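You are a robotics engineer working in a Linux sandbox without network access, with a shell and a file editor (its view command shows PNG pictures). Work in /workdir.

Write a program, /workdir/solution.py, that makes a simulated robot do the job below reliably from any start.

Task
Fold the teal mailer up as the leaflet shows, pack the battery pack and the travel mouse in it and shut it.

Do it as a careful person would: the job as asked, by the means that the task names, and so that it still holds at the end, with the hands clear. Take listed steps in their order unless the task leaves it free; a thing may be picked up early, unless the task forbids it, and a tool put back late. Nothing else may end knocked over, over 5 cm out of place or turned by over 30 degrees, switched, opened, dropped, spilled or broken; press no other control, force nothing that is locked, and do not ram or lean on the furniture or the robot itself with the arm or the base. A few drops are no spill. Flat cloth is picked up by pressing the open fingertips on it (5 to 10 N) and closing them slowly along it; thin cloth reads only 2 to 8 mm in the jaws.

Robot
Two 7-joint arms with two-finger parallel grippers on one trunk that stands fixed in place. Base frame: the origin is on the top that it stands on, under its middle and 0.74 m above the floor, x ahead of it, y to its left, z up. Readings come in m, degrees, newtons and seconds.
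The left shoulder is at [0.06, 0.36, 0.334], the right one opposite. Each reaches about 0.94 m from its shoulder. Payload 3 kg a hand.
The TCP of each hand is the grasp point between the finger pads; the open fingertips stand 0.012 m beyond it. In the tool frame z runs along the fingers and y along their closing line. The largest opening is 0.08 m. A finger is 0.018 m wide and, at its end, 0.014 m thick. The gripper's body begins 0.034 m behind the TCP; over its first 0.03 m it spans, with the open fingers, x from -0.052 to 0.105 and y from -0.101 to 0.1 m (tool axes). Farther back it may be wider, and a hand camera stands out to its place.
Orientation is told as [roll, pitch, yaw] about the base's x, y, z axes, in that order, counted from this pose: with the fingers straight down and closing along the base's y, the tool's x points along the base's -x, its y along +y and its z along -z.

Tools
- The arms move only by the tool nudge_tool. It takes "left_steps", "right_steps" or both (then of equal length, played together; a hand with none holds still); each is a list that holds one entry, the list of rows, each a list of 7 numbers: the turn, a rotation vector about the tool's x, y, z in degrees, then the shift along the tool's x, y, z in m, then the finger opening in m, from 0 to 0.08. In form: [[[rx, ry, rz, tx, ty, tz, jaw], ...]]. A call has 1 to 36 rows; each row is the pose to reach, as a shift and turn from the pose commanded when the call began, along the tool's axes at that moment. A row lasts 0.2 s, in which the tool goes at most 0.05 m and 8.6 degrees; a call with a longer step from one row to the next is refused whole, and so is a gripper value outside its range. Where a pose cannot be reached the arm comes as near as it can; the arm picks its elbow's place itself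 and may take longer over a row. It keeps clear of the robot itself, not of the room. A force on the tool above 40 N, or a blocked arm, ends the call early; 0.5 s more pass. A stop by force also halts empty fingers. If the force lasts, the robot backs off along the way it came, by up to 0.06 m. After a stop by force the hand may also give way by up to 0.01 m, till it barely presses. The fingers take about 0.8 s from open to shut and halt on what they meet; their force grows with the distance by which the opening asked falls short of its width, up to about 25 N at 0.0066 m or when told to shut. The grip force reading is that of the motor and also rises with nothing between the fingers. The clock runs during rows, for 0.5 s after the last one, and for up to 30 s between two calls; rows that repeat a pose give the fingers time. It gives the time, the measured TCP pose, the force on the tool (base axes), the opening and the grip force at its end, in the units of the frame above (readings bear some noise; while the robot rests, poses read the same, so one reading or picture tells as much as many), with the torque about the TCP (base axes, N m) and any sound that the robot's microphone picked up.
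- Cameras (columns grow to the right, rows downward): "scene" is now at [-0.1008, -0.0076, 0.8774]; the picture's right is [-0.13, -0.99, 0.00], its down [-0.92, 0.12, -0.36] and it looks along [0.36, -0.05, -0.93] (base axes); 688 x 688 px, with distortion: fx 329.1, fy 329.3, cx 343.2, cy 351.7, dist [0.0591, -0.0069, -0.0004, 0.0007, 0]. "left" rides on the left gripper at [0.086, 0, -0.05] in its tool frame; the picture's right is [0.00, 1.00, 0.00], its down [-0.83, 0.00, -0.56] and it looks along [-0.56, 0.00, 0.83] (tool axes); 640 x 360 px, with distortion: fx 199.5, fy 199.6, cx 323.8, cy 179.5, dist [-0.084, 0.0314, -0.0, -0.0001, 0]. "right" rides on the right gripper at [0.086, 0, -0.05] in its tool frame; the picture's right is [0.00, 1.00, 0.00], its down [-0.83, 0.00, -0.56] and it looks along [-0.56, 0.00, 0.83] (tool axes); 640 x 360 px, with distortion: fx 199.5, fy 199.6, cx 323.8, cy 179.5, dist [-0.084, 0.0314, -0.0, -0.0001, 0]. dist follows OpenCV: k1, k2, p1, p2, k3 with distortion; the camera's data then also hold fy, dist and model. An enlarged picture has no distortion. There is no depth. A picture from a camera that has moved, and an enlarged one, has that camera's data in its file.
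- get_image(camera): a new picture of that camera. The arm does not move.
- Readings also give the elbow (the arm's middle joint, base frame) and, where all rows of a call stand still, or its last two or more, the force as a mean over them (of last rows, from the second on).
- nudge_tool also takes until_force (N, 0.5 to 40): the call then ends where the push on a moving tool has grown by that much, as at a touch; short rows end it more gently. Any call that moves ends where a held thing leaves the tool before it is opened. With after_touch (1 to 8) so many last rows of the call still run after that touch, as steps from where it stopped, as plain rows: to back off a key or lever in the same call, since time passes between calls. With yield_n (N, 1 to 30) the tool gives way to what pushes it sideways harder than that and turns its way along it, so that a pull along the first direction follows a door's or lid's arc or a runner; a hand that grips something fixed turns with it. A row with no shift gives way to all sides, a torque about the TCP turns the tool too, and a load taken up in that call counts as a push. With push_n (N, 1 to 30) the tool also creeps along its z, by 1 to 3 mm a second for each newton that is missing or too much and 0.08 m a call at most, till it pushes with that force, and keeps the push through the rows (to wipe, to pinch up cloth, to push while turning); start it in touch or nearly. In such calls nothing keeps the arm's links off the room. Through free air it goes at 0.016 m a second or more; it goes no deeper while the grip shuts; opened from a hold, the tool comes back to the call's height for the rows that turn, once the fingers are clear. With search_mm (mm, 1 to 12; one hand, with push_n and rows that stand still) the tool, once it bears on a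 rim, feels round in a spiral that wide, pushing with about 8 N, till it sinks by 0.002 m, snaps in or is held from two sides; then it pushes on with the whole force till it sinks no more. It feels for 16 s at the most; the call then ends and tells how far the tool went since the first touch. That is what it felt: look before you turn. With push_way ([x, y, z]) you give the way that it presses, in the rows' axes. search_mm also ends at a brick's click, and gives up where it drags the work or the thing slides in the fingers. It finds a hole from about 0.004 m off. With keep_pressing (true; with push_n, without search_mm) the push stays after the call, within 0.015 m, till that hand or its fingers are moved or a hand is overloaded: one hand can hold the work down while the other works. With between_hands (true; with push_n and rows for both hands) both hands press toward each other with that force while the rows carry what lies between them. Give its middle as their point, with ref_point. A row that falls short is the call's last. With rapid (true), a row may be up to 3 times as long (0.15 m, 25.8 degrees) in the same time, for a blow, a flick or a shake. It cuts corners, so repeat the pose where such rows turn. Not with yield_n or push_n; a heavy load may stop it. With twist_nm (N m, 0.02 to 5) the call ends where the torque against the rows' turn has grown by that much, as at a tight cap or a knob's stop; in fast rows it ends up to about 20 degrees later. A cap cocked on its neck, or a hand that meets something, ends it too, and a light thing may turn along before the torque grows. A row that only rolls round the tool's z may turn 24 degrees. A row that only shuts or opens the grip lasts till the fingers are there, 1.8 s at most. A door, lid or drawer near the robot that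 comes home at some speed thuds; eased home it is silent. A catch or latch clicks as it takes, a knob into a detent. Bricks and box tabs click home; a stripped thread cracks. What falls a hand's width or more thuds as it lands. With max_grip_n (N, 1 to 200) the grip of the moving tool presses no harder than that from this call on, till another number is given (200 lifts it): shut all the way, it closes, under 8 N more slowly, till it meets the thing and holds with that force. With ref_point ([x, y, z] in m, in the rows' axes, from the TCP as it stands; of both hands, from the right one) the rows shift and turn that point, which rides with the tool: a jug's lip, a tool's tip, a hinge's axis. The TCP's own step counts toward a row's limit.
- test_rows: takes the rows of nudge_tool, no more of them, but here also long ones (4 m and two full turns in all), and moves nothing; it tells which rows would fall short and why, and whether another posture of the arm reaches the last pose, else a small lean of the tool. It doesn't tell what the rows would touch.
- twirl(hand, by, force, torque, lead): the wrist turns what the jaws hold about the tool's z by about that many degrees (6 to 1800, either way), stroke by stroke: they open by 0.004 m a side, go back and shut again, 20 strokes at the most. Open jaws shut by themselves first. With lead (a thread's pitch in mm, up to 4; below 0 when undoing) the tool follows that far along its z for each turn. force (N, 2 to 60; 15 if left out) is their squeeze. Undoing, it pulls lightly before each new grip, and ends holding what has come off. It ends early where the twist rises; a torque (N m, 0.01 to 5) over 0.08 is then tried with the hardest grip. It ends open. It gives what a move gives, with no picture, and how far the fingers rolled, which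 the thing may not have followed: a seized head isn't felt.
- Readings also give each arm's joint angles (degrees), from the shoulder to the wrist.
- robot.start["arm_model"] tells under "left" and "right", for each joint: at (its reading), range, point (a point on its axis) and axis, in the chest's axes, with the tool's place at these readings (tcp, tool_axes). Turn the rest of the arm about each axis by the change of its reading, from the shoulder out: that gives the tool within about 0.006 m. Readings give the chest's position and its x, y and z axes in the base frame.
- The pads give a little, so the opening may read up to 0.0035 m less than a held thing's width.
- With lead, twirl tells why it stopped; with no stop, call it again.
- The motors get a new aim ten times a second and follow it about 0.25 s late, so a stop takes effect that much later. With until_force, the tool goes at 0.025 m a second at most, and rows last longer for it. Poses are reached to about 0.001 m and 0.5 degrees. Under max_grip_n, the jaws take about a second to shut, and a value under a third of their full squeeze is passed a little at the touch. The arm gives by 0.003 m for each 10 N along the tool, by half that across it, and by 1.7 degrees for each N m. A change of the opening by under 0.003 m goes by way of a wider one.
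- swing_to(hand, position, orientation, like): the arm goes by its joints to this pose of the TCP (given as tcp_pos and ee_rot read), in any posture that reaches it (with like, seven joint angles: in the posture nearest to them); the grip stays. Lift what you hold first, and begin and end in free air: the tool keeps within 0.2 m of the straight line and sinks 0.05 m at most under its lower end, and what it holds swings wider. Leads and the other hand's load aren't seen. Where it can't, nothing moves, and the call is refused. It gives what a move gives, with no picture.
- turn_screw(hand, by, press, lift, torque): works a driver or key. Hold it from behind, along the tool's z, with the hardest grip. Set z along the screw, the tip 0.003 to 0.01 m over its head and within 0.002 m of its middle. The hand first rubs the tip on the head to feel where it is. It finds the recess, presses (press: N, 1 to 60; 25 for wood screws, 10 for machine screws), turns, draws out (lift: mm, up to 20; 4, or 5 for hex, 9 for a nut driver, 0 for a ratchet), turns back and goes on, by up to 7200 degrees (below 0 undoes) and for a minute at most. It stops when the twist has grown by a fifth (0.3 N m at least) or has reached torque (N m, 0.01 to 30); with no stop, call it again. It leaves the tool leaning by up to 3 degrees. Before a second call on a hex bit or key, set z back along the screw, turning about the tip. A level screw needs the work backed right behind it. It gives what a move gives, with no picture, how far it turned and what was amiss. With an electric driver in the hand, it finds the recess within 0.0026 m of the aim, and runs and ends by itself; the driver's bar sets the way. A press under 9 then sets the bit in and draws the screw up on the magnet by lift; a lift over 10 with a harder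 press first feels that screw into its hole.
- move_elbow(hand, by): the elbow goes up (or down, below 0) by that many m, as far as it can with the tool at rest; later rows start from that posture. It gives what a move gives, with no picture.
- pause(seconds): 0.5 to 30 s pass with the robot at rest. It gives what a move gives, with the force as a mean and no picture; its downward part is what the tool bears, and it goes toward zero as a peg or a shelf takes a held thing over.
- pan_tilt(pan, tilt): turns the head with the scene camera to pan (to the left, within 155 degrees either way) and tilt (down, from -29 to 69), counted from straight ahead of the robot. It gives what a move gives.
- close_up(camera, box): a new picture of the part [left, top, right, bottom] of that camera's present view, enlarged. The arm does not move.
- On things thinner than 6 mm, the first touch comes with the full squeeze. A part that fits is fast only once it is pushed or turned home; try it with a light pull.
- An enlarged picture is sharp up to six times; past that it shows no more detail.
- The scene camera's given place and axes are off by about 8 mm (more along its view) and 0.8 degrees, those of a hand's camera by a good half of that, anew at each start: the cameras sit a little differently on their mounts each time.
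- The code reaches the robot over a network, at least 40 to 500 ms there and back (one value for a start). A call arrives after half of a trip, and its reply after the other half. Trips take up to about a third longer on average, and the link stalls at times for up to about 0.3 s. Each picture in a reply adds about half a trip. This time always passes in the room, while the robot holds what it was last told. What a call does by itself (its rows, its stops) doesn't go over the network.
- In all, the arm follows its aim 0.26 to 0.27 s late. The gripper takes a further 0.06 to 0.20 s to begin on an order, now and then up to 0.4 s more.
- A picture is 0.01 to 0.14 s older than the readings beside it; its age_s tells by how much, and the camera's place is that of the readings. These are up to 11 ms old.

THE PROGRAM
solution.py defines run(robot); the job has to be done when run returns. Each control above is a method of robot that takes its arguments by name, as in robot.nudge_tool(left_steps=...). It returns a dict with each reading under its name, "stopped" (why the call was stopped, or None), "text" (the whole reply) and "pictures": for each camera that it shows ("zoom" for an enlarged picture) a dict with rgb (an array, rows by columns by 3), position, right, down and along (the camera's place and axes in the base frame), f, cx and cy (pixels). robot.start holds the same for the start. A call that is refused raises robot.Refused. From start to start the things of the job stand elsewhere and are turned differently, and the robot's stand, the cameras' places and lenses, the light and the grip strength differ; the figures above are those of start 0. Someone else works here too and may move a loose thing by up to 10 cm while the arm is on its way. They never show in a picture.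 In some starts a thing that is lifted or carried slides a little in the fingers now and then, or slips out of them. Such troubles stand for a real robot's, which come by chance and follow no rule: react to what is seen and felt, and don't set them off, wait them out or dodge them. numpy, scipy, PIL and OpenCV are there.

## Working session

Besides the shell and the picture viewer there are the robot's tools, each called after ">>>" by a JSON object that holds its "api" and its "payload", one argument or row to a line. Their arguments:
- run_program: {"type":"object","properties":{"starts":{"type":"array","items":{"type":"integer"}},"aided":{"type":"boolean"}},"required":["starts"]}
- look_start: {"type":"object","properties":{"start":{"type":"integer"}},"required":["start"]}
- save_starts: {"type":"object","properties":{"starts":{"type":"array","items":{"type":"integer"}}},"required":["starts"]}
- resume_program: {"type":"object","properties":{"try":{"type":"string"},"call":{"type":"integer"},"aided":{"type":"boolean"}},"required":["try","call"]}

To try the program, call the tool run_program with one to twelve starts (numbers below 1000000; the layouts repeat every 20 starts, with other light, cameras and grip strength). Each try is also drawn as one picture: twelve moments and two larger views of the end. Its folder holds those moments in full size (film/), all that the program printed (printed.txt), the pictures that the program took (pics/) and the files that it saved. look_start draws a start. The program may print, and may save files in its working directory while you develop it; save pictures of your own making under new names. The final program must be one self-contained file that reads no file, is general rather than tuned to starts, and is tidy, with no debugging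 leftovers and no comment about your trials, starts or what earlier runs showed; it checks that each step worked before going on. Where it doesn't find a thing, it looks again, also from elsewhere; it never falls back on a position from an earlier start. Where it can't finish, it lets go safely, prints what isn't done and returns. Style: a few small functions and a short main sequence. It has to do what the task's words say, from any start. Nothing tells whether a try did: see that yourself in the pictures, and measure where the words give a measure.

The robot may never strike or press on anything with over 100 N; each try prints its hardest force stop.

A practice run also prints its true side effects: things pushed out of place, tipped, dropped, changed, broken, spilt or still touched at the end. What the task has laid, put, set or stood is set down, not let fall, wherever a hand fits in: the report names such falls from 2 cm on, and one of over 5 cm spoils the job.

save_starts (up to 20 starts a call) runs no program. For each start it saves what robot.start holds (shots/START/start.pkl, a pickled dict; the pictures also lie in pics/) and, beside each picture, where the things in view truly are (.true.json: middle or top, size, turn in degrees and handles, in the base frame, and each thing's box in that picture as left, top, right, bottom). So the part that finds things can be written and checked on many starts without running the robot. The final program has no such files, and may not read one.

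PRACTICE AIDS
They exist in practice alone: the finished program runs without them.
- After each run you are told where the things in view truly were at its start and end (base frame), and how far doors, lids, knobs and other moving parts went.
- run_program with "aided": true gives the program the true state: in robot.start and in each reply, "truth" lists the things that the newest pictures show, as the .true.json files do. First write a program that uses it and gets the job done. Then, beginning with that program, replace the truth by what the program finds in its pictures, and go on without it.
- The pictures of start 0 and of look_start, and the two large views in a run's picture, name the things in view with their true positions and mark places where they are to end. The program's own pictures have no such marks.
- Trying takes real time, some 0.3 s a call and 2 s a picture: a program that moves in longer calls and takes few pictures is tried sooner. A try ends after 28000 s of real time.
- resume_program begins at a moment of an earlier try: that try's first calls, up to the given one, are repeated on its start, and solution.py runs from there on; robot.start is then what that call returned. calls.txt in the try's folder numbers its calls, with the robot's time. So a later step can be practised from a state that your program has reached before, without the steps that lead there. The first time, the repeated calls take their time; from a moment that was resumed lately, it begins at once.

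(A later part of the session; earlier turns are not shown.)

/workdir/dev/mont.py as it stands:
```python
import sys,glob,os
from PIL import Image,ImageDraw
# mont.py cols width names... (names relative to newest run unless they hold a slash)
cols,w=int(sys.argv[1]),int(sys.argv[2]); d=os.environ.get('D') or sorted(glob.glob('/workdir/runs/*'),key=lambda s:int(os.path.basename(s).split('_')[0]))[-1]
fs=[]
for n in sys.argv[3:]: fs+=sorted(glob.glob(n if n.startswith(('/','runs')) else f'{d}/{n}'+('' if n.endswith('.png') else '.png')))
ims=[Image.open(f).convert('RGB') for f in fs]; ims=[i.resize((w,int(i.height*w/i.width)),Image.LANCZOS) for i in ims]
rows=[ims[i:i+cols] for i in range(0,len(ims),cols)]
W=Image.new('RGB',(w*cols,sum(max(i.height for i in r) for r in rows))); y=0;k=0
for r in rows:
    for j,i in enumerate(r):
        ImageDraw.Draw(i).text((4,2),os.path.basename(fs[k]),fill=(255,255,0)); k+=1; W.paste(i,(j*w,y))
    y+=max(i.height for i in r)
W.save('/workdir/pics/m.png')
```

>>> {"api": "run_program", "payload": {
  "starts": [0],
  "aided": true
}}

```text
start 0: the program ran to its end; ended at 60 s after 33 calls; force stops 0; side effects: mailer is still touched; picture: runs/023_start0/film.png
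truly, at the start (base frame, m): teal mailer middle [0.306, -0.037, 0.002], turned 110.0 degrees; battery pack middle [0.272, 0.32, 0.008], turned -108.0 degrees; teal mailer inside top [0.302, -0.038, 0.003], turned 110.0 degrees; travel mouse middle [0.305, -0.38, 0.013], turned 96.0 degrees; teal mailer right front ear middle [0.346, 0.095, 0.002], turned to -0.0 degrees (shut 90.0, open 0.0); teal mailer front wall middle [0.384, -0.009, 0.002], turned to 0.0 degrees (shut 90.0, open 0.0); teal mailer left inner wall middle [0.369, -0.212, 0.002], turned to 0.0 degrees (shut 90.0, open 0.0); teal mailer right wall top middle [0.254, 0.107, 0.002], turned to 0.0 degrees (shut 90.0, open 0.0); teal mailer right inner wall middle [0.243, 0.138, 0.002], turned to 0.0 degrees (shut 90.0, open 0.0); teal mailer right outer wall middle [0.265, 0.076, 0.002], turned to -0.0 degrees (shut 90.0, open 0.0); teal mailer left wall top middle [0.358, -0.181, 0.002], turned to 0.0 degrees (shut 90.0, open 0.0); teal mailer left front ear middle [0.421, -0.114, 0.002], turned to -0.0 degrees (shut 90.0, open 0.0); teal mailer left outer wall middle [0.347, -0.15, 0.002], turned to -0.0 degrees (shut 90.0, open 0.0)
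truly, at the end (base frame, m): teal mailer middle [0.305, -0.038, 0.002], turned 109.0 degrees; battery pack middle [0.272, 0.32, 0.008], turned -108.0 degrees; travel mouse middle [0.305, -0.38, 0.013], turned 96.0 degrees; teal mailer front wall middle [0.373, -0.014, 0.025], turned to 52.6 degrees (shut 90.0, open 0.0); teal mailer left back ear middle [0.265, -0.17, 0.002], turned to 0.1 degrees (shut 90.0, open 0.0); teal mailer left front ear middle [0.409, -0.119, 0.024], turned to 0.1 degrees (shut 90.0, open 0.0); teal mailer left outer wall middle [0.345, -0.152, 0.002], turned to 0.7 degrees (shut 90.0, open 0.0); teal mailer left wall top middle [0.356, -0.183, 0.002], turned to -0.0 degrees (shut 90.0, open 0.0); teal mailer lid middle [0.149, -0.093, 0.002], turned to 0.1 degrees (shut 90.0, open 0.0); teal mailer left lid wing middle [0.183, -0.189, 0.002], turned to 0.0 degrees (shut 90.0, open 0.0); teal mailer right front ear middle [0.336, 0.09, 0.024], turned to -0.1 degrees (shut 90.0, open 0.0); teal mailer left inner wall middle [0.367, -0.213, 0.003], turned to -0.0 degrees (shut 90.0, open 0.0); teal mailer right back ear middle [0.191, 0.039, 0.002], turned to 0.0 degrees (shut 90.0, open 0.0); teal mailer right outer wall middle [0.265, 0.076, 0.002], turned to 0.6 degrees (shut 90.0, open 0.0); teal mailer right lid wing middle [0.115, 0.002, 0.002], turned to -0.0 degrees (shut 90.0, open 0.0); teal mailer right wall top middle [0.254, 0.107, 0.002], turned to -0.0 degrees (shut 90.0, open 0.0)
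truly, parts that move: teal mailer right front ear turns from 90 (shut) to 0 (open) degrees: -0 at the start, -0.1 to -0 on the way, -0.1 at the end; teal mailer front wall turns from 90 (shut) to 0 (open) degrees: 0 at the start, -0.1 to 102.7 on the way, 52.6 at the end; teal mailer left inner wall turns from 90 (shut) to 0 (open) degrees: 0 at the start, 0 to 0 on the way, -0 at the end; teal mailer right wall top turns from 90 (shut) to 0 (open) degrees: 0 at the start, 0 to 0 on the way, -0 at the end; teal mailer right inner wall turns from 90 (shut) to 0 (open) degrees: 0 at the start, 0 to 0 on the way, 0 at the end; teal mailer right outer wall turns from 90 (shut) to 0 (open) degrees: -0 at the start, -0 to 0.7 on the way, 0.6 at the end; teal mailer left wall top turns from 90 (shut) to 0 (open) degrees: 0 at the start, 0 to 0 on the way, -0 at the end; teal mailer left front ear turns from 90 (shut) to 0 (open) degrees: -0 at the start, -0 to 0.1 on the way, 0.1 at the end
hold t=11.4 [0.2818, -0.0869, 0.0174] [-20.1, -10.2, 23.7] F [-4.7, 6.1, 28.4] T [0.23, 0.3, -0.05] g 0.0001 19.3
edge t=15.4 [0.4316, -0.0238, 0.0124] [0.0, 0.2, -160.0] F [1.4, 0.8, 2.0] T [0.01, -0.01, -0.03] g 0.0 19.4
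push t=17.5 [0.4306, -0.0243, 0.0123] [0.0, 0.4, -160.1] F [6.3, 3.8, 1.5] T [0.0, -0.07, -0.03] g 0.0 20.2
(7, 9) t=19.7 [0.4318, -0.0277, 0.0198] [-16.1, -0.9, -160.1] F [7.0, 1.5, -1.1] T [0.01, -0.09, 0.0] g 0.0 19.1
B=1 F=4  @[0.306, -0.037, 0.002] 110.0 tilt1
(7, 35) t=23.2 [0.4301, -0.0281, 0.0417] [-15.9, -12.0, -160.1] F [6.0, 3.9, -2.3] T [0.05, -0.08, 0.0] g 0.0 19.8
Louter=1 Router=1 B=5 F=14  @[0.306, -0.037, 0.007] 110.0 tilt5
edge t=29.4 [0.4323, -0.0234, 0.0128] [0.2, 0.2, -160.3] F [0.4, 0.2, 0.2] T [-0.01, -0.01, -0.01] g 0.0 19.4
push t=31.5 [0.4305, -0.0245, 0.0139] [0.0, 0.7, -160.3] F [8.9, 5.5, -0.2] T [0.08, -0.11, 0.02] g 0.0 19.6
(10, 9) t=33.8 [0.4318, -0.0284, 0.0219] [-15.9, -1.4, -160.2] F [7.3, 4.5, -0.3] T [0.06, -0.07, -0.02] g 0.0 20.0
B=1 F=4  @[0.306, -0.037, 0.003] 110.0 tilt1
(10, 35) t=37.5 [0.4293, -0.0294, 0.0435] [-15.9, -11.7, -160.3] F [9.4, 3.3, -0.7] T [0.01, -0.07, 0.01] g 0.0 19.5
Louter=1 Router=1 B=5 F=16  @[0.306, -0.038, 0.006] 110.0 tilt5
edge t=43.7 [0.4319, -0.0237, 0.0123] [-0.2, 0.0, -160.0] F [0.0, 0.3, -0.6] T [-0.01, 0.0, -0.02] g 0.0 19.2
push t=45.7 [0.4299, -0.0243, 0.0134] [-0.3, 0.5, -160.2] F [10.7, 5.9, 0.9] T [0.07, -0.08, -0.02] g 0.0 19.7
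(13, 9) t=47.9 [0.4302, -0.0278, 0.0227] [-15.8, -0.8, -160.5] F [11.2, 5.6, -0.5] T [0.02, -0.14, -0.1] g 0.0 19.9
B=2 F=9  @[0.306, -0.038, 0.003] 109.0 tilt2
(13, 35) t=51.4 [0.4262, -0.0298, 0.0437] [-16.1, -12.2, -159.8] F [9.8, 4.6, 1.5] T [0.02, -0.06, -0.08] g 0.0 19.4
Louter=1 B=5 F=22  @[0.305, -0.038, 0.006] 109.0 tilt5
[-0.0006 -0.0019  0.0006]
(40, 70) t=54.2 [0.3944, -0.0394, 0.0608] [-16.1, -12.1, -160.0] F [3.6, 1.0, 1.2] T [-0.02, 0.0, 0.01] g 0.0 19.5
Louter=1 F=72  @[0.305, -0.038, 0.002] 109.0 tilt0
(75, 100) t=57.0 [0.3691, -0.0479, 0.0571] [-16.1, -12.1, -159.8] F [2.3, 3.3, 2.5] T [0.02, 0.01, 0.03] g 0.0 19.5
Louter=1 F=103  @[0.305, -0.038, 0.002] 109.0 tilt0
Louter=1 F=53  @[0.305, -0.038, 0.002] 109.0 tilt0
```

```bash
cd /workdir
cat > dev/base.py <<'E'
import cv2
import numpy as np
from scipy.spatial.transform import Rotation

X, Y, Z = np.eye(3)
MM = 0.001
HANDS = ("left", "right")
SHOULDER = {"left": np.array([0.06, 0.36, 0.334]), "right": np.array([0.06, -0.36, 0.334])}
FINGERS_DOWN = np.diag([-1.0, 1.0, -1.0])
TIP = 12.3 * MM          # fingertips beyond the TCP
HALF_WIDE = 9 * MM       # half a finger's width
FINGER = 14 * MM         # a finger's thickness
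WIDE_OPEN = 0.08


class Trouble(Exception):
    """A step did not work out."""


def sin(deg):
    return np.sin(np.radians(deg))


def cos(deg):
    return np.cos(np.radians(deg))


def unit(v):
    return np.asarray(v, float) / np.linalg.norm(v)


def turn(axis, deg):
    return Rotation.from_rotvec(unit(axis) * np.radians(deg)).as_matrix()


def heading(v):
    return np.degrees(np.arctan2(v[1], v[0]))


def wrap(deg, middle=0.0):
    return (deg - middle + 180) % 360 - 180 + middle


def other(hand):
    return "left" if hand == "right" else "right"


def axes(wrist, camera):
    """Tool axes with the wrist that way from the fingers and the camera on that side."""
    z = -unit(wrist)
    x = unit(camera - z * (z @ camera))
    return np.column_stack([x, np.cross(z, x), z])


def leaning(R, *leans):
    """Tool axes R tipped, in turn, towards each level direction by its angle."""
    for way, deg in leans:
        R = turn(np.cross(Z, way), deg) @ R
    return R


def placed(point, R, spot=(0, 0, TIP)):
    """The tool pose that puts a spot of the hand (tool axes) at a point."""
    return point - R @ np.asarray(spot, float), R


def standing(point, R, jaw=0.0):
    """The tool pose with the fingertips over a point and their lowest corner at its height."""
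    rise = abs(R[2, 0]) * HALF_WIDE + abs(R[2, 1]) * (jaw / 2 + FINGER)
    return placed(point + Z * rise, R)


def shifted(pose, by):
    return (pose[0] + by, *pose[1:])


class Frame:
    """A place on the table with a heading; points in it are given in mm."""

    def __init__(self, origin, yaw):
        self.origin = np.array([origin[0], origin[1], 0.0])
        self.yaw = yaw
        self.R = turn(Z, yaw)
        self.x, self.y = self.R[:, 0], self.R[:, 1]

    def at(self, x, y, z=0.0):
        return self.origin + self.R @ np.array([x, y, z]) * MM

    def local(self, point):
        return (point - self.origin) @ self.R / MM

    def side(self, hand):
        """Which way along x that hand's arm lies."""
        return np.sign(self.x[1] * SHOULDER[hand][1])


class Rig:
    """The robot, moved by poses in the base frame: (position, axes) or (position, axes, jaw)."""

    def __init__(self, robot):
        self.robot = robot
        self.now = robot.start
        self.aim = {}
        self.jaw = {h: float(np.clip(self.gap(h), 0, WIDE_OPEN)) for h in HANDS}
        self.settle(*HANDS)

    def pose(self, hand):
        R = Rotation.from_euler("xyz", self.now[hand + "_ee_rot"], degrees=True).as_matrix()
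        return np.array(self.now[hand + "_tcp_pos"]), R @ FINGERS_DOWN

    def force(self, hand):
        return np.array(self.now[hand + "_contact_force"])

    def gap(self, hand):
        return self.now[hand + "_finger_gap"]

    def settle(self, *hands):
        for hand in hands:
            self.aim[hand] = self.pose(hand)

    def rows(self, hand, way, step, spin):
        (p, R), jaw, rows = self.aim[hand], self.jaw[hand], []
        for pose in way:
            q, Q = pose[:2]
            jaw = pose[2] if len(pose) > 2 else jaw
            twist = Rotation.from_matrix(R.T @ Q).as_rotvec()
            need = max(np.linalg.norm(q - p) / step, np.degrees(np.linalg.norm(twist)) / spin)
            count = max(1, int(np.ceil(need - 1e-6)))
            for part in np.arange(1, count + 1) / count:
                rows.append((p + (q - p) * part, R @ Rotation.from_rotvec(twist * part).as_matrix(), jaw))
            p, R = q, Q
        return rows

    def move(self, ways, step=0.03, spin=8.0, push_way=None, **options):
        """Lead each hand through its poses; tells whether they got through without a stop."""
        paths = {hand: self.rows(hand, way, step, spin) for hand, way in ways.items()}
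        length = max(map(len, paths.values()))
        for first in range(0, length, 36):
            call, ends = dict(options), {}
            for hand, path in paths.items():
                p, R = self.aim[hand]
                part = [path[min(i, len(path) - 1)] for i in range(first, min(first + 36, length))]
                call[hand + "_steps"] = [[[*Rotation.from_matrix(R.T @ Q).as_rotvec(degrees=True).tolist(),
                                           *(R.T @ (q - p)).tolist(), float(jaw)] for q, Q, jaw in part]]
                ends[hand] = part[-1]
                if push_way is not None:
                    call["push_way"] = (R.T @ push_way).tolist()
            self.now = self.robot.nudge_tool(**call)
            for hand, (q, Q, jaw) in ends.items():
                self.aim[hand], self.jaw[hand] = (q, Q), jaw
            if self.now["stopped"]:
                self.settle(*HANDS)
                return False
            if "push_n" in options:
                self.settle(*ways)
        return True

    def go(self, hand, *way, **options):
        return self.move({hand: way}, **options)

    def grip(self, hand, jaw, **options):
        return self.go(hand, (*self.aim[hand], jaw), **options)

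    def push(self, hand, way, newtons, seconds=1.4, **options):
        return self.go(hand, *[self.aim[hand]] * round(seconds / 0.2), push_way=way, push_n=newtons, **options)

    def wait(self, seconds):
        self.now = self.robot.pause(seconds=seconds)

    def swing(self, hand, pose, like=None):
        p, R = pose[:2]
        rpy = Rotation.from_matrix(R @ FINGERS_DOWN).as_euler("xyz", degrees=True)
        if like is None:
            bearing = heading(p - SHOULDER[hand])
            like = [-bearing, 20, 0, 150, 0, 20, wrap(heading(-R[:, 0]) - bearing, -45)]
        self.now = self.robot.swing_to(hand=hand, position=p.tolist(), orientation=rpy.tolist(),
                                       like=[float(q) for q in like])
        self.settle(hand)
        if self.now["stopped"]:
            self.settle(*HANDS)

E
cat > dev/steps.py <<'E'

# The mailer's measures in mm: x along its length, y towards the lid, from the middle of its floor.
CARD = 3.0
HALF_DEEP = 54.0         # front and back wall creases
WALL = 58.3              # height of the front wall
EAR_CREASE, EAR = 87.5, 50.3
SIDE_CREASE, OUTER, WALL_TOP, INNER, TAB = 90.7, 59.3, 6.5, 57.8, 3.0
TOE = (-HALF_WIDE, 0, TIP)   # the edge of the shut fingertips that faces away from the camera
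HOVER = 0.10


def bring(rig, poses, jaws=None):
    """Take hands from wherever they are to just above their poses."""
    for hand, pose in poses.items():
        rig.swing(hand, shifted(pose, Z * HOVER))
    rig.move({hand: [(*shifted(pose, Z * 0.02)[:2], pose[2]), shifted(pose, Z * 0.004)] for hand, pose in poses.items()},
             step=0.016)


def withdraw(rig, *hands, height=0.16):
    rig.move({h: [shifted(rig.pose(h), Z * 0.02), shifted(rig.pose(h), Z * max(0.02, height - rig.pose(h)[0][2]))]
              for h in hands})


def hold_down(rig, hand, newtons=28):
    rig.push(hand, -Z, newtons, 1.6, keep_pressing=True)


def on_flap(crease, out, angle, reach):
    """The point of a flap's outer face that far from its crease, with the flap raised by that angle."""
    along, outward = out * cos(angle) + Z * sin(angle), out * sin(angle) - Z * cos(angle)
    return crease + (Z * CARD / 2 + along * reach + outward * CARD / 2) * MM


def fold_flat_flap(rig, hand, crease, out, length, aside, angle, push, lean):
    """Lift a flap that lies on the table by its edge and fold it over to that angle."""
    upright = axes(Z, out)

    def toe(at, reach):
        R = leaning(upright, (aside, np.interp(at, [4, 9, 40, 90], [0, 16, 16, 8])),
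                    (out, np.interp(at, [8, 20, 90, 140], [0, 12, 12, lean])))
        return placed(on_flap(crease, out, at, reach), R, TOE)

    rig.go(hand, shifted(toe(0, length + 6), Z * 0.3 * MM), toe(0, length + 2), step=0.0012)
    rig.push(hand, -out, push)
    crease = crease + out * ((rig.pose(hand)[0] - toe(0, length)[0]) @ out)
    trace('push', rig, hand)
    slip = rig.aim[hand][0] - toe(0, length)[0]
    rig.go(hand, *[shifted(toe(at, length), slip) for at in (2, 4, 5, 6, 7, 8, 9, 11, 13, 15, 17, 20, 23, 26, 29, 32, 35)],
           push_way=-out, push_n=push)
    trace('lifted', rig, hand)
    rig.go(hand, *[toe(at, np.interp(at, [40, 60, 90], [length - 1, length - 2, length - 11]))
                   for at in np.linspace(40, angle, 18)])
    trace('folded', rig, hand)
    return [toe(at, length - 11) for at in np.linspace(angle, 60, 8)]


def fold_front_wall(rig, box):
    worker, holder = "left", "right"
    s = box.side(worker)
    crease = box.at(28 * s, -HALF_DEEP)
    rest = standing(box.at(36 * s, 28, CARD), leaning(axes(Z, box.y), (-s * box.x, 8), (box.y, 12)))
    start = placed(on_flap(crease, -box.y, 0, WALL + 6), axes(Z, -box.y), TOE)
    bring(rig, {holder: (*rest, 0.0), worker: (*start, 0.0)})
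    hold_down(rig, holder)
    back = fold_flat_flap(rig, worker, crease, -box.y, WALL, s * box.x, 150, 10, 25)
    peek(rig, worker)
    rig.wait(25)
    trace('held', rig, worker)
    rig.go(worker, *back)
    withdraw(rig, worker, holder)


def carry(rig, box, goal):
    """Take the mailer by its front wall and slide it round to the goal."""
    hand = "right"

    def grasp(frame, lift=0.0):
        return frame.at(-25, -HALF_DEEP - 2, 42) + Z * lift, axes(Z, -frame.x)

    rig.swing(hand, grasp(box, HOVER))
    rig.go(hand, (*grasp(box, 0.05), 0.04), grasp(box), step=0.016)
    rig.grip(hand, 0.0)
    trace('grip', rig, hand)
    pivot = np.array([0.36, 0.0, 0.0])
    spin = -((box.yaw - goal.yaw) % 360)
    way = [grasp(box, 0.012)] + [grasp(Frame(pivot, box.yaw + a), 0.012) for a in np.linspace(0, spin, 30)]
    rig.go(hand, *way, grasp(goal, 0.012), step=0.015)
    rig.go(hand, grasp(goal), step=0.004)
    trace('down', rig, hand)
    rig.grip(hand, 0.03)
    withdraw(rig, hand)

E
cat > dev/aid.py <<'E'

# ---------------------------------------------------------------- dev overlay
import pickle
from PIL import Image
np.set_printoptions(precision=4,suppress=True,linewidth=200)
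def trace(tag,rig,h):
    l=rig.now; d=(np.array(l[h+'_tcp_pos'])-rig.aim[h][0])*1000
    print(f"{tag} t={l['time_s']:.0f} {h[0]} p{l[h+'_tcp_pos']} d{d.round(1)} F{l[h+'_contact_force']} g{l[h+'_finger_gap']} q{np.round(l[h+'_joint angles']).astype(int)}")
_mv=Rig.move
def _move(self,ways,*a,**k):
    ok=_mv(self,ways,*a,**k)
    if not ok and 'as much as was asked' not in self.now['stopped']: print('STOP',self.now['time_s'],self.now['stopped'][:150])
    extra=[s for s in self.now['text'].split('\n') if s and (': ' not in s[:32] or s.startswith(('note','sound')))]
    if extra: print('TXT',self.now['time_s'],' | '.join(extra)[:260])
    return ok
Rig.move=_move
_sw=Rig.swing
def _swing(self,hand,*a,**k):
    _sw(self,hand,*a,**k)
    if self.now['stopped']: print('SWINGSTOP',self.now['time_s'],hand,self.now['stopped'][:120])
Rig.swing=_swing
def angles(r):
    return {t['name'][12:]:t['now'] for t in r.get('truth',[]) if 'now' in t and 'mailer' in t['name']}
def short(k): return ''.join(w[0] for w in k.split()).upper() if ' ' in k else k
def ang(r):
    m=[t for t in r.get('truth',[]) if t['name']=='teal mailer']
    return ' '.join(f"{short(k)}={v:.0f}" for k,v in sorted(angles(r).items()) if abs(v)>1.5)+(f"  @{m[0]['centre']} {m[0]['yaw']} tilt{m[0]['tilt']}" if m else '')
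NP=[0]
def peek(rig,cam='scene',box=None,name=None):
    r=rig.robot.close_up(camera=cam,box=box) if box else rig.robot.get_image(camera=cam)
    p=list(r['pictures'].values())[0]; NP[0]+=1; name=name or 'p%02d'%NP[0]
    Image.fromarray(p['rgb']).save(name+'.png'); pickle.dump(dict(p,truth=r.get('truth'),reply={k:v for k,v in r.items() if k not in('pictures','truth','text')}),open(name+'.pkl','wb'))
    print(' ',name,cam[0],ang(r)); return r
PARTS={'left inner wall':(-.1854,0),'right inner wall':(.1854,0),'left outer wall':(-.1203,0),'right outer wall':(.1203,0),'back wall':(0,.0835)}
def true_box(r):
    T={t['name'][12:]:t for t in r['truth'] if 'teal mailer' in t['name']}; m=T['']; A=[(0,0)];B=[m['centre'][:2]]
    for k,v in PARTS.items():
        if k in T and abs(T[k]['now'])<2 and T[k]['centre'][2]<.004: A.append(v);B.append(T[k]['centre'][:2])
    A=np.array(A)@[1,1j];B=np.array(B)@[1,1j]
    if len(A)<3: return Frame(m['centre'],m['yaw'])
    w=np.sum((B-B.mean())*np.conj(A-A.mean()));w/=abs(w);c=B.mean()-w*A.mean()
    return Frame([c.real,c.imag],np.degrees(np.angle(w)))
def aside(rig):
    for h,s in(('left',1),('right',-1)): rig.swing(h,(np.array([.42,.33*s,.2]),FINGERS_DOWN))
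E
cat > dev/r.py <<'E'
def run(robot):
    rig=Rig(robot); box=true_box(robot.start)
    fold_front_wall(rig,box)
    rig.swing('left',(np.array([.45,.4,.25]),FINGERS_DOWN))
    box=true_box(peek(rig,'right'))
    carry(rig,box,Frame([.33,0],-90))
    aside(rig); peek(rig)
E
echo 'cd /workdir; cat dev/base.py dev/steps.py dev/aid.py dev/r.py > solution.py; python -m py_compile solution.py' > dev/mk.sh; sh dev/mk.sh
```

```text
(no output)
```

>>> {"api": "run_program", "payload": {
  "starts": [0],
  "aided": true
}}

```text
start 0: the program ran to its end; ended at 92 s after 25 calls; force stops 0; side effects: none; picture: runs/024_start0/film.png
truly, at the start (base frame, m): teal mailer middle [0.306, -0.037, 0.002], turned 110.0 degrees; battery pack middle [0.272, 0.32, 0.008], turned -108.0 degrees; teal mailer inside top [0.302, -0.038, 0.003], turned 110.0 degrees; travel mouse middle [0.305, -0.38, 0.013], turned 96.0 degrees; teal mailer right front ear middle [0.346, 0.095, 0.002], turned to -0.0 degrees (shut 90.0, open 0.0); teal mailer front wall middle [0.384, -0.009, 0.002], turned to 0.0 degrees (shut 90.0, open 0.0); teal mailer left inner wall middle [0.369, -0.212, 0.002], turned to 0.0 degrees (shut 90.0, open 0.0); teal mailer right wall top middle [0.254, 0.107, 0.002], turned to 0.0 degrees (shut 90.0, open 0.0); teal mailer right inner wall middle [0.243, 0.138, 0.002], turned to 0.0 degrees (shut 90.0, open 0.0); teal mailer right outer wall middle [0.265, 0.076, 0.002], turned to -0.0 degrees (shut 90.0, open 0.0); teal mailer left wall top middle [0.358, -0.181, 0.002], turned to 0.0 degrees (shut 90.0, open 0.0); teal mailer left front ear middle [0.421, -0.114, 0.002], turned to -0.0 degrees (shut 90.0, open 0.0); teal mailer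 left outer wall middle [0.347, -0.15, 0.002], turned to -0.0 degrees (shut 90.0, open 0.0)
truly, at the end (base frame, m): teal mailer middle [0.327, 0.0, 0.002], turned -90.0 degrees; battery pack middle [0.272, 0.32, 0.008], turned -108.0 degrees; teal mailer inside top [0.331, 0.0, 0.003], turned -90.0 degrees; travel mouse middle [0.305, -0.38, 0.013], turned 96.0 degrees; teal mailer right inner wall middle [0.329, -0.185, 0.002], turned to -0.0 degrees (shut 90.0, open 0.0); teal mailer left inner wall middle [0.326, 0.186, 0.002], turned to -0.0 degrees (shut 90.0, open 0.0); teal mailer right wall top middle [0.328, -0.153, 0.002], turned to -0.0 degrees (shut 90.0, open 0.0); teal mailer left wall top middle [0.327, 0.154, 0.002], turned to -0.0 degrees (shut 90.0, open 0.0); teal mailer left back ear middle [0.409, 0.112, 0.002], turned to 0.0 degrees (shut 90.0, open 0.0); teal mailer right back ear middle [0.41, -0.11, 0.002], turned to 0.1 degrees (shut 90.0, open 0.0); teal mailer left outer wall middle [0.327, 0.121, 0.002], turned to 0.0 degrees (shut 90.0, open 0.0); teal mailer right outer wall middle [0.328, -0.12, 0.002], turned to 0.1 degrees (shut 90.0, open 0.0); teal mailer left lid wing middle [0.493, 0.102, 0.002], turned to 0.2 degrees (shut 90.0, open 0.0); teal mailer right lid wing middle [0.494, -0.1, 0.002], turned to 0.2 degrees (shut 90.0, open 0.0); teal mailer right front ear middle [0.269, -0.111, 0.029], turned to -5.9 degrees (shut 90.0, open 0.0); teal mailer left front ear middle [0.268, 0.111, 0.029], turned to -5.9 degrees (shut 90.0, open 0.0)
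truly, parts that move: teal mailer right front ear turns from 90 (shut) to 0 (open) degrees: -0 at the start, -17.1 to -0 on the way, -5.9 at the end; teal mailer front wall turns from 90 (shut) to 0 (open) degrees: 0 at the start, 0 to 142.4 on the way, 85 at the end; teal mailer left inner wall turns from 90 (shut) to 0 (open) degrees: 0 at the start, 0 to 0 on the way, -0 at the end; teal mailer right wall top turns from 90 (shut) to 0 (open) degrees: 0 at the start, 0 to 0 on the way, -0 at the end; teal mailer right inner wall turns from 90 (shut) to 0 (open) degrees: 0 at the start, 0 to 0 on the way, -0 at the end; teal mailer right outer wall turns from 90 (shut) to 0 (open) degrees: -0 at the start, -0 to 0.1 on the way, 0.1 at the end; teal mailer left wall top turns from 90 (shut) to 0 (open) degrees: 0 at the start, 0 to 0 on the way, -0 at the end; teal mailer left front ear turns from 90 (shut) to 0 (open) degrees: -0 at the start, -17.1 to -0 on the way, -5.9 at the end
TXT 10.9 left joints allow a turn about the tool's z of: [140.0, -20.0] | right joints allow a turn about the tool's z of: [70.0, 0.0]
TXT 13.4 right joints allow a turn about the tool's z of: [20.0, 0.0]
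TXT 15.9 left joints allow a turn about the tool's z of: [140.0, -20.0]
TXT 18.3 left joints allow a turn about the tool's z of: [140.0, 0.0]
push t=18 l p[0.4108, 0.0303, 0.013] d[0. 0. 0.] F[11.8, 3.3, 0.3] g0.0001 q[  36   28    5  138  -12   14 -107]
TXT 22.7 left joints allow a turn about the tool's z of: [130.0, -290.0]
lifted t=23 l p[0.4035, 0.031, 0.0436] d[0. 0. 0.] F[5.3, 3.1, -0.9] g0.0001 q[  -8   33   41  144  -15    6 -117]
TXT 27.1 left joints allow a turn about the tool's z of: [130.0, 0.0]
folded t=27 l p[0.3247, 0.0013, 0.04] d[3.2 1.1 6.3] F[9.6, 6.8, 16.6] g0.0001 q[ -12   39   51  143   -9   20 -116]
  p01 l FW=142 LFE=-14 RFE=-14  @[0.306, -0.037, 0.002] 110.0 tilt0
held t=54 l p[0.3242, 0.0009, 0.039] d[2.7 0.7 5.3] F[9.8, 5.3, 13.7] g0.0001 q[ -12   39   51  143   -9   20 -116]
TXT 56.1 left joints allow a turn about the tool's z of: [130.0, -280.0]
TXT 58.1 left joints allow a turn about the tool's z of: [130.0, -260.0] | right joints allow a turn about the tool's z of: [130.0, -240.0]
  p02 r FW=85 LFE=-6 RFE=-6  @[0.305, -0.038, 0.002] 110.0 tilt0
TXT 69.0 right joints allow a turn about the tool's z of: [230.0, -190.0]
TXT 70.4 right joints allow a turn about the tool's z of: [230.0, -190.0]
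grip t=70 r p[0.3661, -0.0422, 0.0418] d[-0.5  0.2 -0.2] F[0.9, -0.3, -0.1] g0.0027 q[-27  49  63 140 -76  43 -14]
TXT 79.5 right joints allow a turn about the tool's z of: [10.0, -360.0]
TXT 81.1 right joints allow a turn about the tool's z of: [10.0, -360.0]
down t=81 r p[0.2732, 0.0247, 0.0427] d[-0.8 -0.3  0.7] F[0.2, 0.9, 0.6] g0.0027 q[111  28 -41 143  52  23 113]
TXT 82.5 right joints allow a turn about the tool's z of: [10.0, -360.0]
TXT 84.4 right joints allow a turn about the tool's z of: [10.0, -350.0]
  p03 s LFE=-6 RFE=-6  @[0.327, 0.0, 0.002] -90.0 tilt0
```

```bash
cd /workdir
python - <<'E'
import re
s=open('dev/base.py').read()
s=s.replace('''            like = [-bearing, 20, 0, 150, 0, 20, wrap(heading(-R[:, 0]) - bearing, -45)]''','''            mirror = np.sign(SHOULDER[hand][1])
            like = [-mirror * bearing, 20, 0, 150, 0, 20, wrap(mirror * (heading(-R[:, 0]) - bearing), -45)]''')
open('dev/base.py','w').write(s)
s=open('dev/aid.py').read()
s=s.replace("if s and (': ' not in s[:32]","if s and 'joints allow' not in s and (': ' not in s[:32]")
open('dev/aid.py','w').write(s)
s=open('dev/steps.py').read()
s=s.replace('''    spin = -((box.yaw - goal.yaw) % 360)''','''    spin = (goal.yaw - box.yaw) % 360''')
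s+='''
def fold_front_ear(rig, box, hand):
    """Sweep the standing ear round with one finger, then pinch it towards the front wall."""
    s, jaw = box.side(hand), 0.04
    R = axes(Z, s * box.x)

    def peg(x, y, z=22):
        return (*placed(box.at(s * x, y - (jaw + FINGER) / 2 / MM, z), R), jaw)

    rig.go(hand, peg(125, -88, 75), peg(125, -88), step=0.02)
    rig.go(hand, peg(120, -48), peg(108, -32), peg(90, -22), peg(70, -20), peg(58.5, -22), step=0.008)
    trace('peg', rig, hand)
    rig.grip(hand, 0.017)
    trace('pinch', rig, hand)
    peek(rig, hand)
    rig.go(hand, peg(58.5, -22), peg(70, -20), peg(90, -22), peg(108, -30), step=0.012)
    rig.go(hand, peg(115, -30, 80))


def fold_ears(rig, box, hand):
    holder, s = other(hand), box.side(hand)
    rest = placed(box.at(-122 * s, 24, CARD), axes(Z, box.y))
    rig.swing(hand, placed(box.at(125 * s, -115, 130), axes(Z, s * box.x)))
    bring(rig, {holder: (*rest, WIDE_OPEN)})
    hold_down(rig, holder)
    trace('hold', rig, holder)
    fold_front_ear(rig, box, hand)
    crease = box.at(EAR_CREASE * s, 79)
    start = placed(on_flap(crease, s * box.x, 0, EAR + 6), axes(Z, s * box.x), TOE)
    rig.go(hand, (*shifted(start, Z * 0.07), 0.0), shifted(start, Z * 0.02))
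    rig.go(hand, shifted(start, Z * 0.004), step=0.008)
    back = fold_flat_flap(rig, hand, crease, s * box.x, EAR, box.y, 162, 7, 12)
    peek(rig, hand)
    rig.go(hand, *back)
    withdraw(rig, hand, holder)

'''
open('dev/steps.py','w').write(s)
E
cat > dev/r.py <<'E'
def run(robot):
    rig=Rig(robot); box=true_box(peek(rig))
    for h in HANDS:
        fold_ears(rig,box,h)
        aside(rig); box=true_box(peek(rig))
E
sh dev/mk.sh; tail -3 runs/024_start0/calls.txt
```

```text
23 85.8 s swing_to
24 91.0 s swing_to
25 91.3 s get_image
```

>>> {"api": "resume_program", "payload": {
  "try": "024_start0",
  "call": 24,
  "aided": true
}}

```text
start 0: the program ran to its end; ended at 201 s after 45 calls; force stops 1, the hardest at 40 N; side effects: none; picture: runs/025_start0/film.png
truly, at the start (base frame, m): teal mailer middle [0.306, -0.037, 0.002], turned 110.0 degrees; battery pack middle [0.272, 0.32, 0.008], turned -108.0 degrees; teal mailer inside top [0.302, -0.038, 0.003], turned 110.0 degrees; travel mouse middle [0.305, -0.38, 0.013], turned 96.0 degrees; teal mailer right front ear middle [0.346, 0.095, 0.002], turned to -0.0 degrees (shut 90.0, open 0.0); teal mailer front wall middle [0.384, -0.009, 0.002], turned to 0.0 degrees (shut 90.0, open 0.0); teal mailer left inner wall middle [0.369, -0.212, 0.002], turned to 0.0 degrees (shut 90.0, open 0.0); teal mailer right wall top middle [0.254, 0.107, 0.002], turned to 0.0 degrees (shut 90.0, open 0.0); teal mailer right inner wall middle [0.243, 0.138, 0.002], turned to 0.0 degrees (shut 90.0, open 0.0); teal mailer right outer wall middle [0.265, 0.076, 0.002], turned to -0.0 degrees (shut 90.0, open 0.0); teal mailer left wall top middle [0.358, -0.181, 0.002], turned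 to 0.0 degrees (shut 90.0, open 0.0); teal mailer left front ear middle [0.421, -0.114, 0.002], turned to -0.0 degrees (shut 90.0, open 0.0); teal mailer left outer wall middle [0.347, -0.15, 0.002], turned to -0.0 degrees (shut 90.0, open 0.0)
truly, at the end (base frame, m): teal mailer middle [0.389, 0.049, 0.002], turned -87.0 degrees; battery pack middle [0.272, 0.32, 0.008], turned -108.0 degrees; teal mailer inside top [0.393, 0.049, 0.003], turned -87.0 degrees; travel mouse middle [0.305, -0.38, 0.013], turned 96.0 degrees; teal mailer left inner wall middle [0.381, 0.234, 0.002], turned to 0.2 degrees (shut 90.0, open 0.0); teal mailer left wall top middle [0.382, 0.202, 0.002], turned to 0.0 degrees (shut 90.0, open 0.0); teal mailer left outer wall middle [0.384, 0.169, 0.002], turned to -0.0 degrees (shut 90.0, open 0.0); teal mailer left front ear middle [0.328, 0.157, 0.03], turned to 1.3 degrees (shut 90.0, open 0.0); teal mailer left back ear middle [0.466, 0.164, 0.002], turned to 0.1 degrees (shut 90.0, open 0.0); teal mailer right inner wall middle [0.397, -0.137, 0.002], turned to 0.0 degrees (shut 90.0, open 0.0); teal mailer left lid wing middle [0.55, 0.157, 0.001], turned to 0.2 degrees (shut 90.0, open 0.0); teal mailer right wall top middle [0.396, -0.104, 0.002], turned to -0.0 degrees (shut 90.0, open 0.0); teal mailer right front ear middle [0.337, -0.065, 0.03], turned to -0.3 degrees (shut 90.0, open 0.0); teal mailer right outer wall middle [0.395, -0.072, 0.002], turned to 0.0 degrees (shut 90.0, open 0.0); teal mailer right back ear middle [0.476, -0.058, 0.002], turned to 1.2 degrees (shut 90.0, open 0.0); teal mailer front wall middle [0.333, 0.046, 0.031], turned to 84.8 degrees (shut 90.0, open 0.0)
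truly, parts that move: teal mailer right front ear turns from 90 (shut) to 0 (open) degrees: -0 at the start, -16.6 to -0 on the way, -0.3 at the end; teal mailer front wall turns from 90 (shut) to 0 (open) degrees: 0 at the start, 0 to 142.2 on the way, 84.8 at the end; teal mailer left inner wall turns from 90 (shut) to 0 (open) degrees: 0 at the start, -0.1 to 0.8 on the way, 0.2 at the end; teal mailer right wall top turns from 90 (shut) to 0 (open) degrees: 0 at the start, -0.6 to 0 on the way, -0 at the end; teal mailer right inner wall turns from 90 (shut) to 0 (open) degrees: 0 at the start, 0 to 0.7 on the way, 0 at the end; teal mailer right outer wall turns from 90 (shut) to 0 (open) degrees: -0 at the start, -0 to 0.3 on the way, 0 at the end; teal mailer left wall top turns from 90 (shut) to 0 (open) degrees: 0 at the start, -0.8 to 0.9 on the way, 0 at the end; teal mailer left front ear turns from 90 (shut) to 0 (open) degrees: -0 at the start, -16.6 to 2.8 on the way, 1.3 at the end
  p01 s LFE=-6 RFE=-6  @[0.328, 0.001, 0.002] -90.0 tilt0
hold t=102 r p[0.3526, -0.1207, 0.015] d[0. 0. 0.] F[-7.2, -5.6, 28.7] g0.0799 q[  38   20    1  157   -3    3 -139]
peg t=109 l p[0.2793, 0.0617, 0.0356] d[1.  2.8 1.3] F[-3.8, 6.0, 5.4] g0.0393 q[-43 -48 115 151  84  42 -91]
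pinch t=110 l p[0.279, 0.0592, 0.0358] d[0.7 0.3 1.5] F[-0.9, 0.0, 2.8] g0.0174 q[-44 -47 115 151  85  42 -91]
  p02 l FW=124 RFE=-5  @[0.34, 0.0, 0.002] -93.0 tilt0
push t=123 l p[0.4057, 0.1527, 0.0153] d[0. 0. 0.] F[-1.7, 7.2, 10.0] g0.0 q[ -74  -50  120  144   84   42 -114]
lifted t=127 l p[0.4094, 0.1091, 0.042] d[0. 0. 0.] F[0.2, -1.3, 0.8] g0.0 q[ -84  -43  119  137   74   60 -114]
folded t=132 l p[0.4075, 0.069, 0.0258] d[-0.5  1.2  0.7] F[0.3, -0.6, -0.1] g0.0 q[ -79  -46  122  137   84   51 -113]
  p03 l RFE=-6  @[0.341, 0.002, 0.002] -94.0 tilt0
  p04 s RFE=-6  @[0.34, 0.001, 0.002] -94.0 tilt0
STOP 156.5 stopped in row 3 (left hand): the force on the tool passed its limit at 40 N (the readings are from after the stop); the commanded pose is now the mea
hold t=156 l p[0.3727, 0.1216, 0.0155] d[0. 0. 0.] F[-0.1, -0.3, 0.1] g0.0797 q[  35   21    1  154   -5    5 -142]
peg t=164 r p[0.2878, -0.0543, 0.0342] d[-0.1 -0.3 -0.1] F[-0.2, -0.5, 0.8] g0.0398 q[-48 -45 117 149  82  39 -88]
pinch t=166 r p[0.2878, -0.0544, 0.0341] d[-0.1 -0.4 -0.2] F[0.4, 0.3, 0.2] g0.017 q[-48 -45 117 149  82  39 -88]
  p05 r FW=88  @[0.387, 0.043, 0.002] -88.0 tilt0
push t=178 r p[0.4104, -0.1489, 0.0152] d[0. 0. 0.] F[0.4, -3.9, 9.3] g0.0003 q[ -78  -47  123  143   82   38 -110]
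lifted t=182 r p[0.4158, -0.1065, 0.0419] d[0. 0. 0.] F[-0.7, 0.9, -0.2] g0.0003 q[ -87  -40  122  137   73   57 -111]
folded t=187 r p[0.4174, -0.0643, 0.0256] d[ 0.2 -0.   0.5] F[0.3, 0.3, -0.5] g0.0003 q[ -83  -44  125  135   82   48 -109]
  p06 r FW=85  @[0.389, 0.049, 0.002] -87.0 tilt0
  p07 s FW=85  @[0.389, 0.049, 0.002] -87.0 tilt0
```

View /workdir/runs/025_start0/film.png

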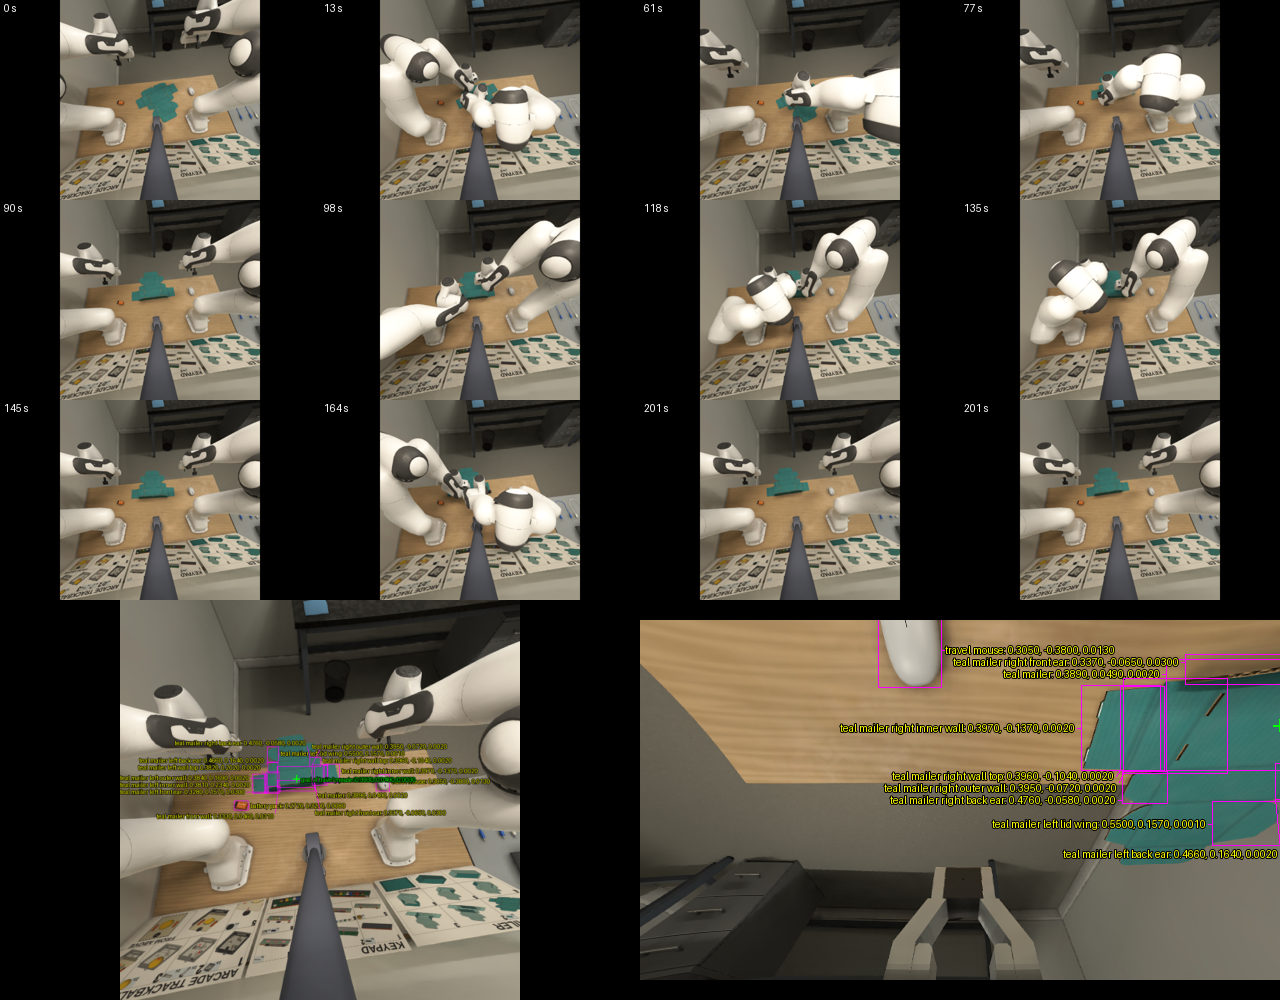

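```bash
cd /workdir; python dev/mont.py 2 640 p01 p02; cat runs/025_start0/calls.txt | sed -n 24,50p | tr '\n' ';'
```

```text
24 89.6 s swing_to;25 89.9 s get_image;26 93.1 s swing_to;27 97.5 s swing_to;28 99.8 s nudge_tool;29 102.3 s nudge_tool;30 104.8 s nudge_tool;31 109.1 s nudge_tool;32 110.3 s nudge_tool;33 110.6 s get_image;34 113.3 s nudge_tool;35 114.5 s nudge_tool;36 116.7 s nudge_tool;37 118.0 s nudge_tool;38 120.5 s nudge_tool;39 122.7 s nudge_tool;40 126.9 s nudge_tool;41 131.6 s nudge_tool;42 131.9 s get_image;43 134.8 s nudge_tool;44 136.8 s nudge_tool;45 140.5 s swing_to;46 145.0 s swing_to;47 145.3 s get_image;48 148.5 s swing_to;49 153.1 s swing_to;50 155.3 s nudge_tool;
```

```bash
cd /workdir
python - <<'E'
s=open('dev/steps.py').read()
a=s.index('def fold_front_ear'); b=s.index('def fold_ears')
s=s[:a]+'''def fold_front_ear(rig, box, hand):
    """Sweep the standing ear round with the very tip of the inner finger, so that the wall doesn't tip."""
    s = box.side(hand)

    def peg(x, y, lean, z=17):
        R = leaning(axes(Z, -box.y), (box.y, lean))
        return (*standing(box.at(s * (x + (WIDE_OPEN + FINGER) / 2 / MM), y, z), R), WIDE_OPEN)

    sweep = [peg(124, -50, -10), peg(114, -32, -8), peg(98, -20, 0), peg(78, -18, 5), peg(64, -24, 10), peg(56.5, -34, 10)]
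    rig.swing(hand, peg(128, -90, -10, 130))
    rig.go(hand, peg(128, -85, -10, 40), peg(128, -80, -10), step=0.02)
    rig.go(hand, *sweep, step=0.006)
    trace('peg', rig, hand)
    peek(rig, hand)
    rig.go(hand, *sweep[-2:0:-1], peg(120, -32, 0, 90), step=0.012)


'''+s[b:]
s=s.replace('''    rig.swing(hand, placed(box.at(125 * s, -115, 130), axes(Z, s * box.x)))
''','')
s=s.replace('''def hold_down(rig, hand, newtons=28):
    rig.push(hand, -Z, newtons, 1.6, keep_pressing=True)''','''def hold_down(rig, hand, newtons=25):
    rig.push(hand, -Z, 8, 1.0)
    rig.push(hand, -Z, newtons, 1.2, keep_pressing=True)''')
s=s.replace("rig.go(hand, (*shifted(start, Z * 0.07), 0.0), shifted(start, Z * 0.02))","rig.go(hand, (*shifted(start, Z * 0.09), 0.0), shifted(start, Z * 0.02))")
open('dev/steps.py','w').write(s)
E
sh dev/mk.sh
```

```text
(no output)
```

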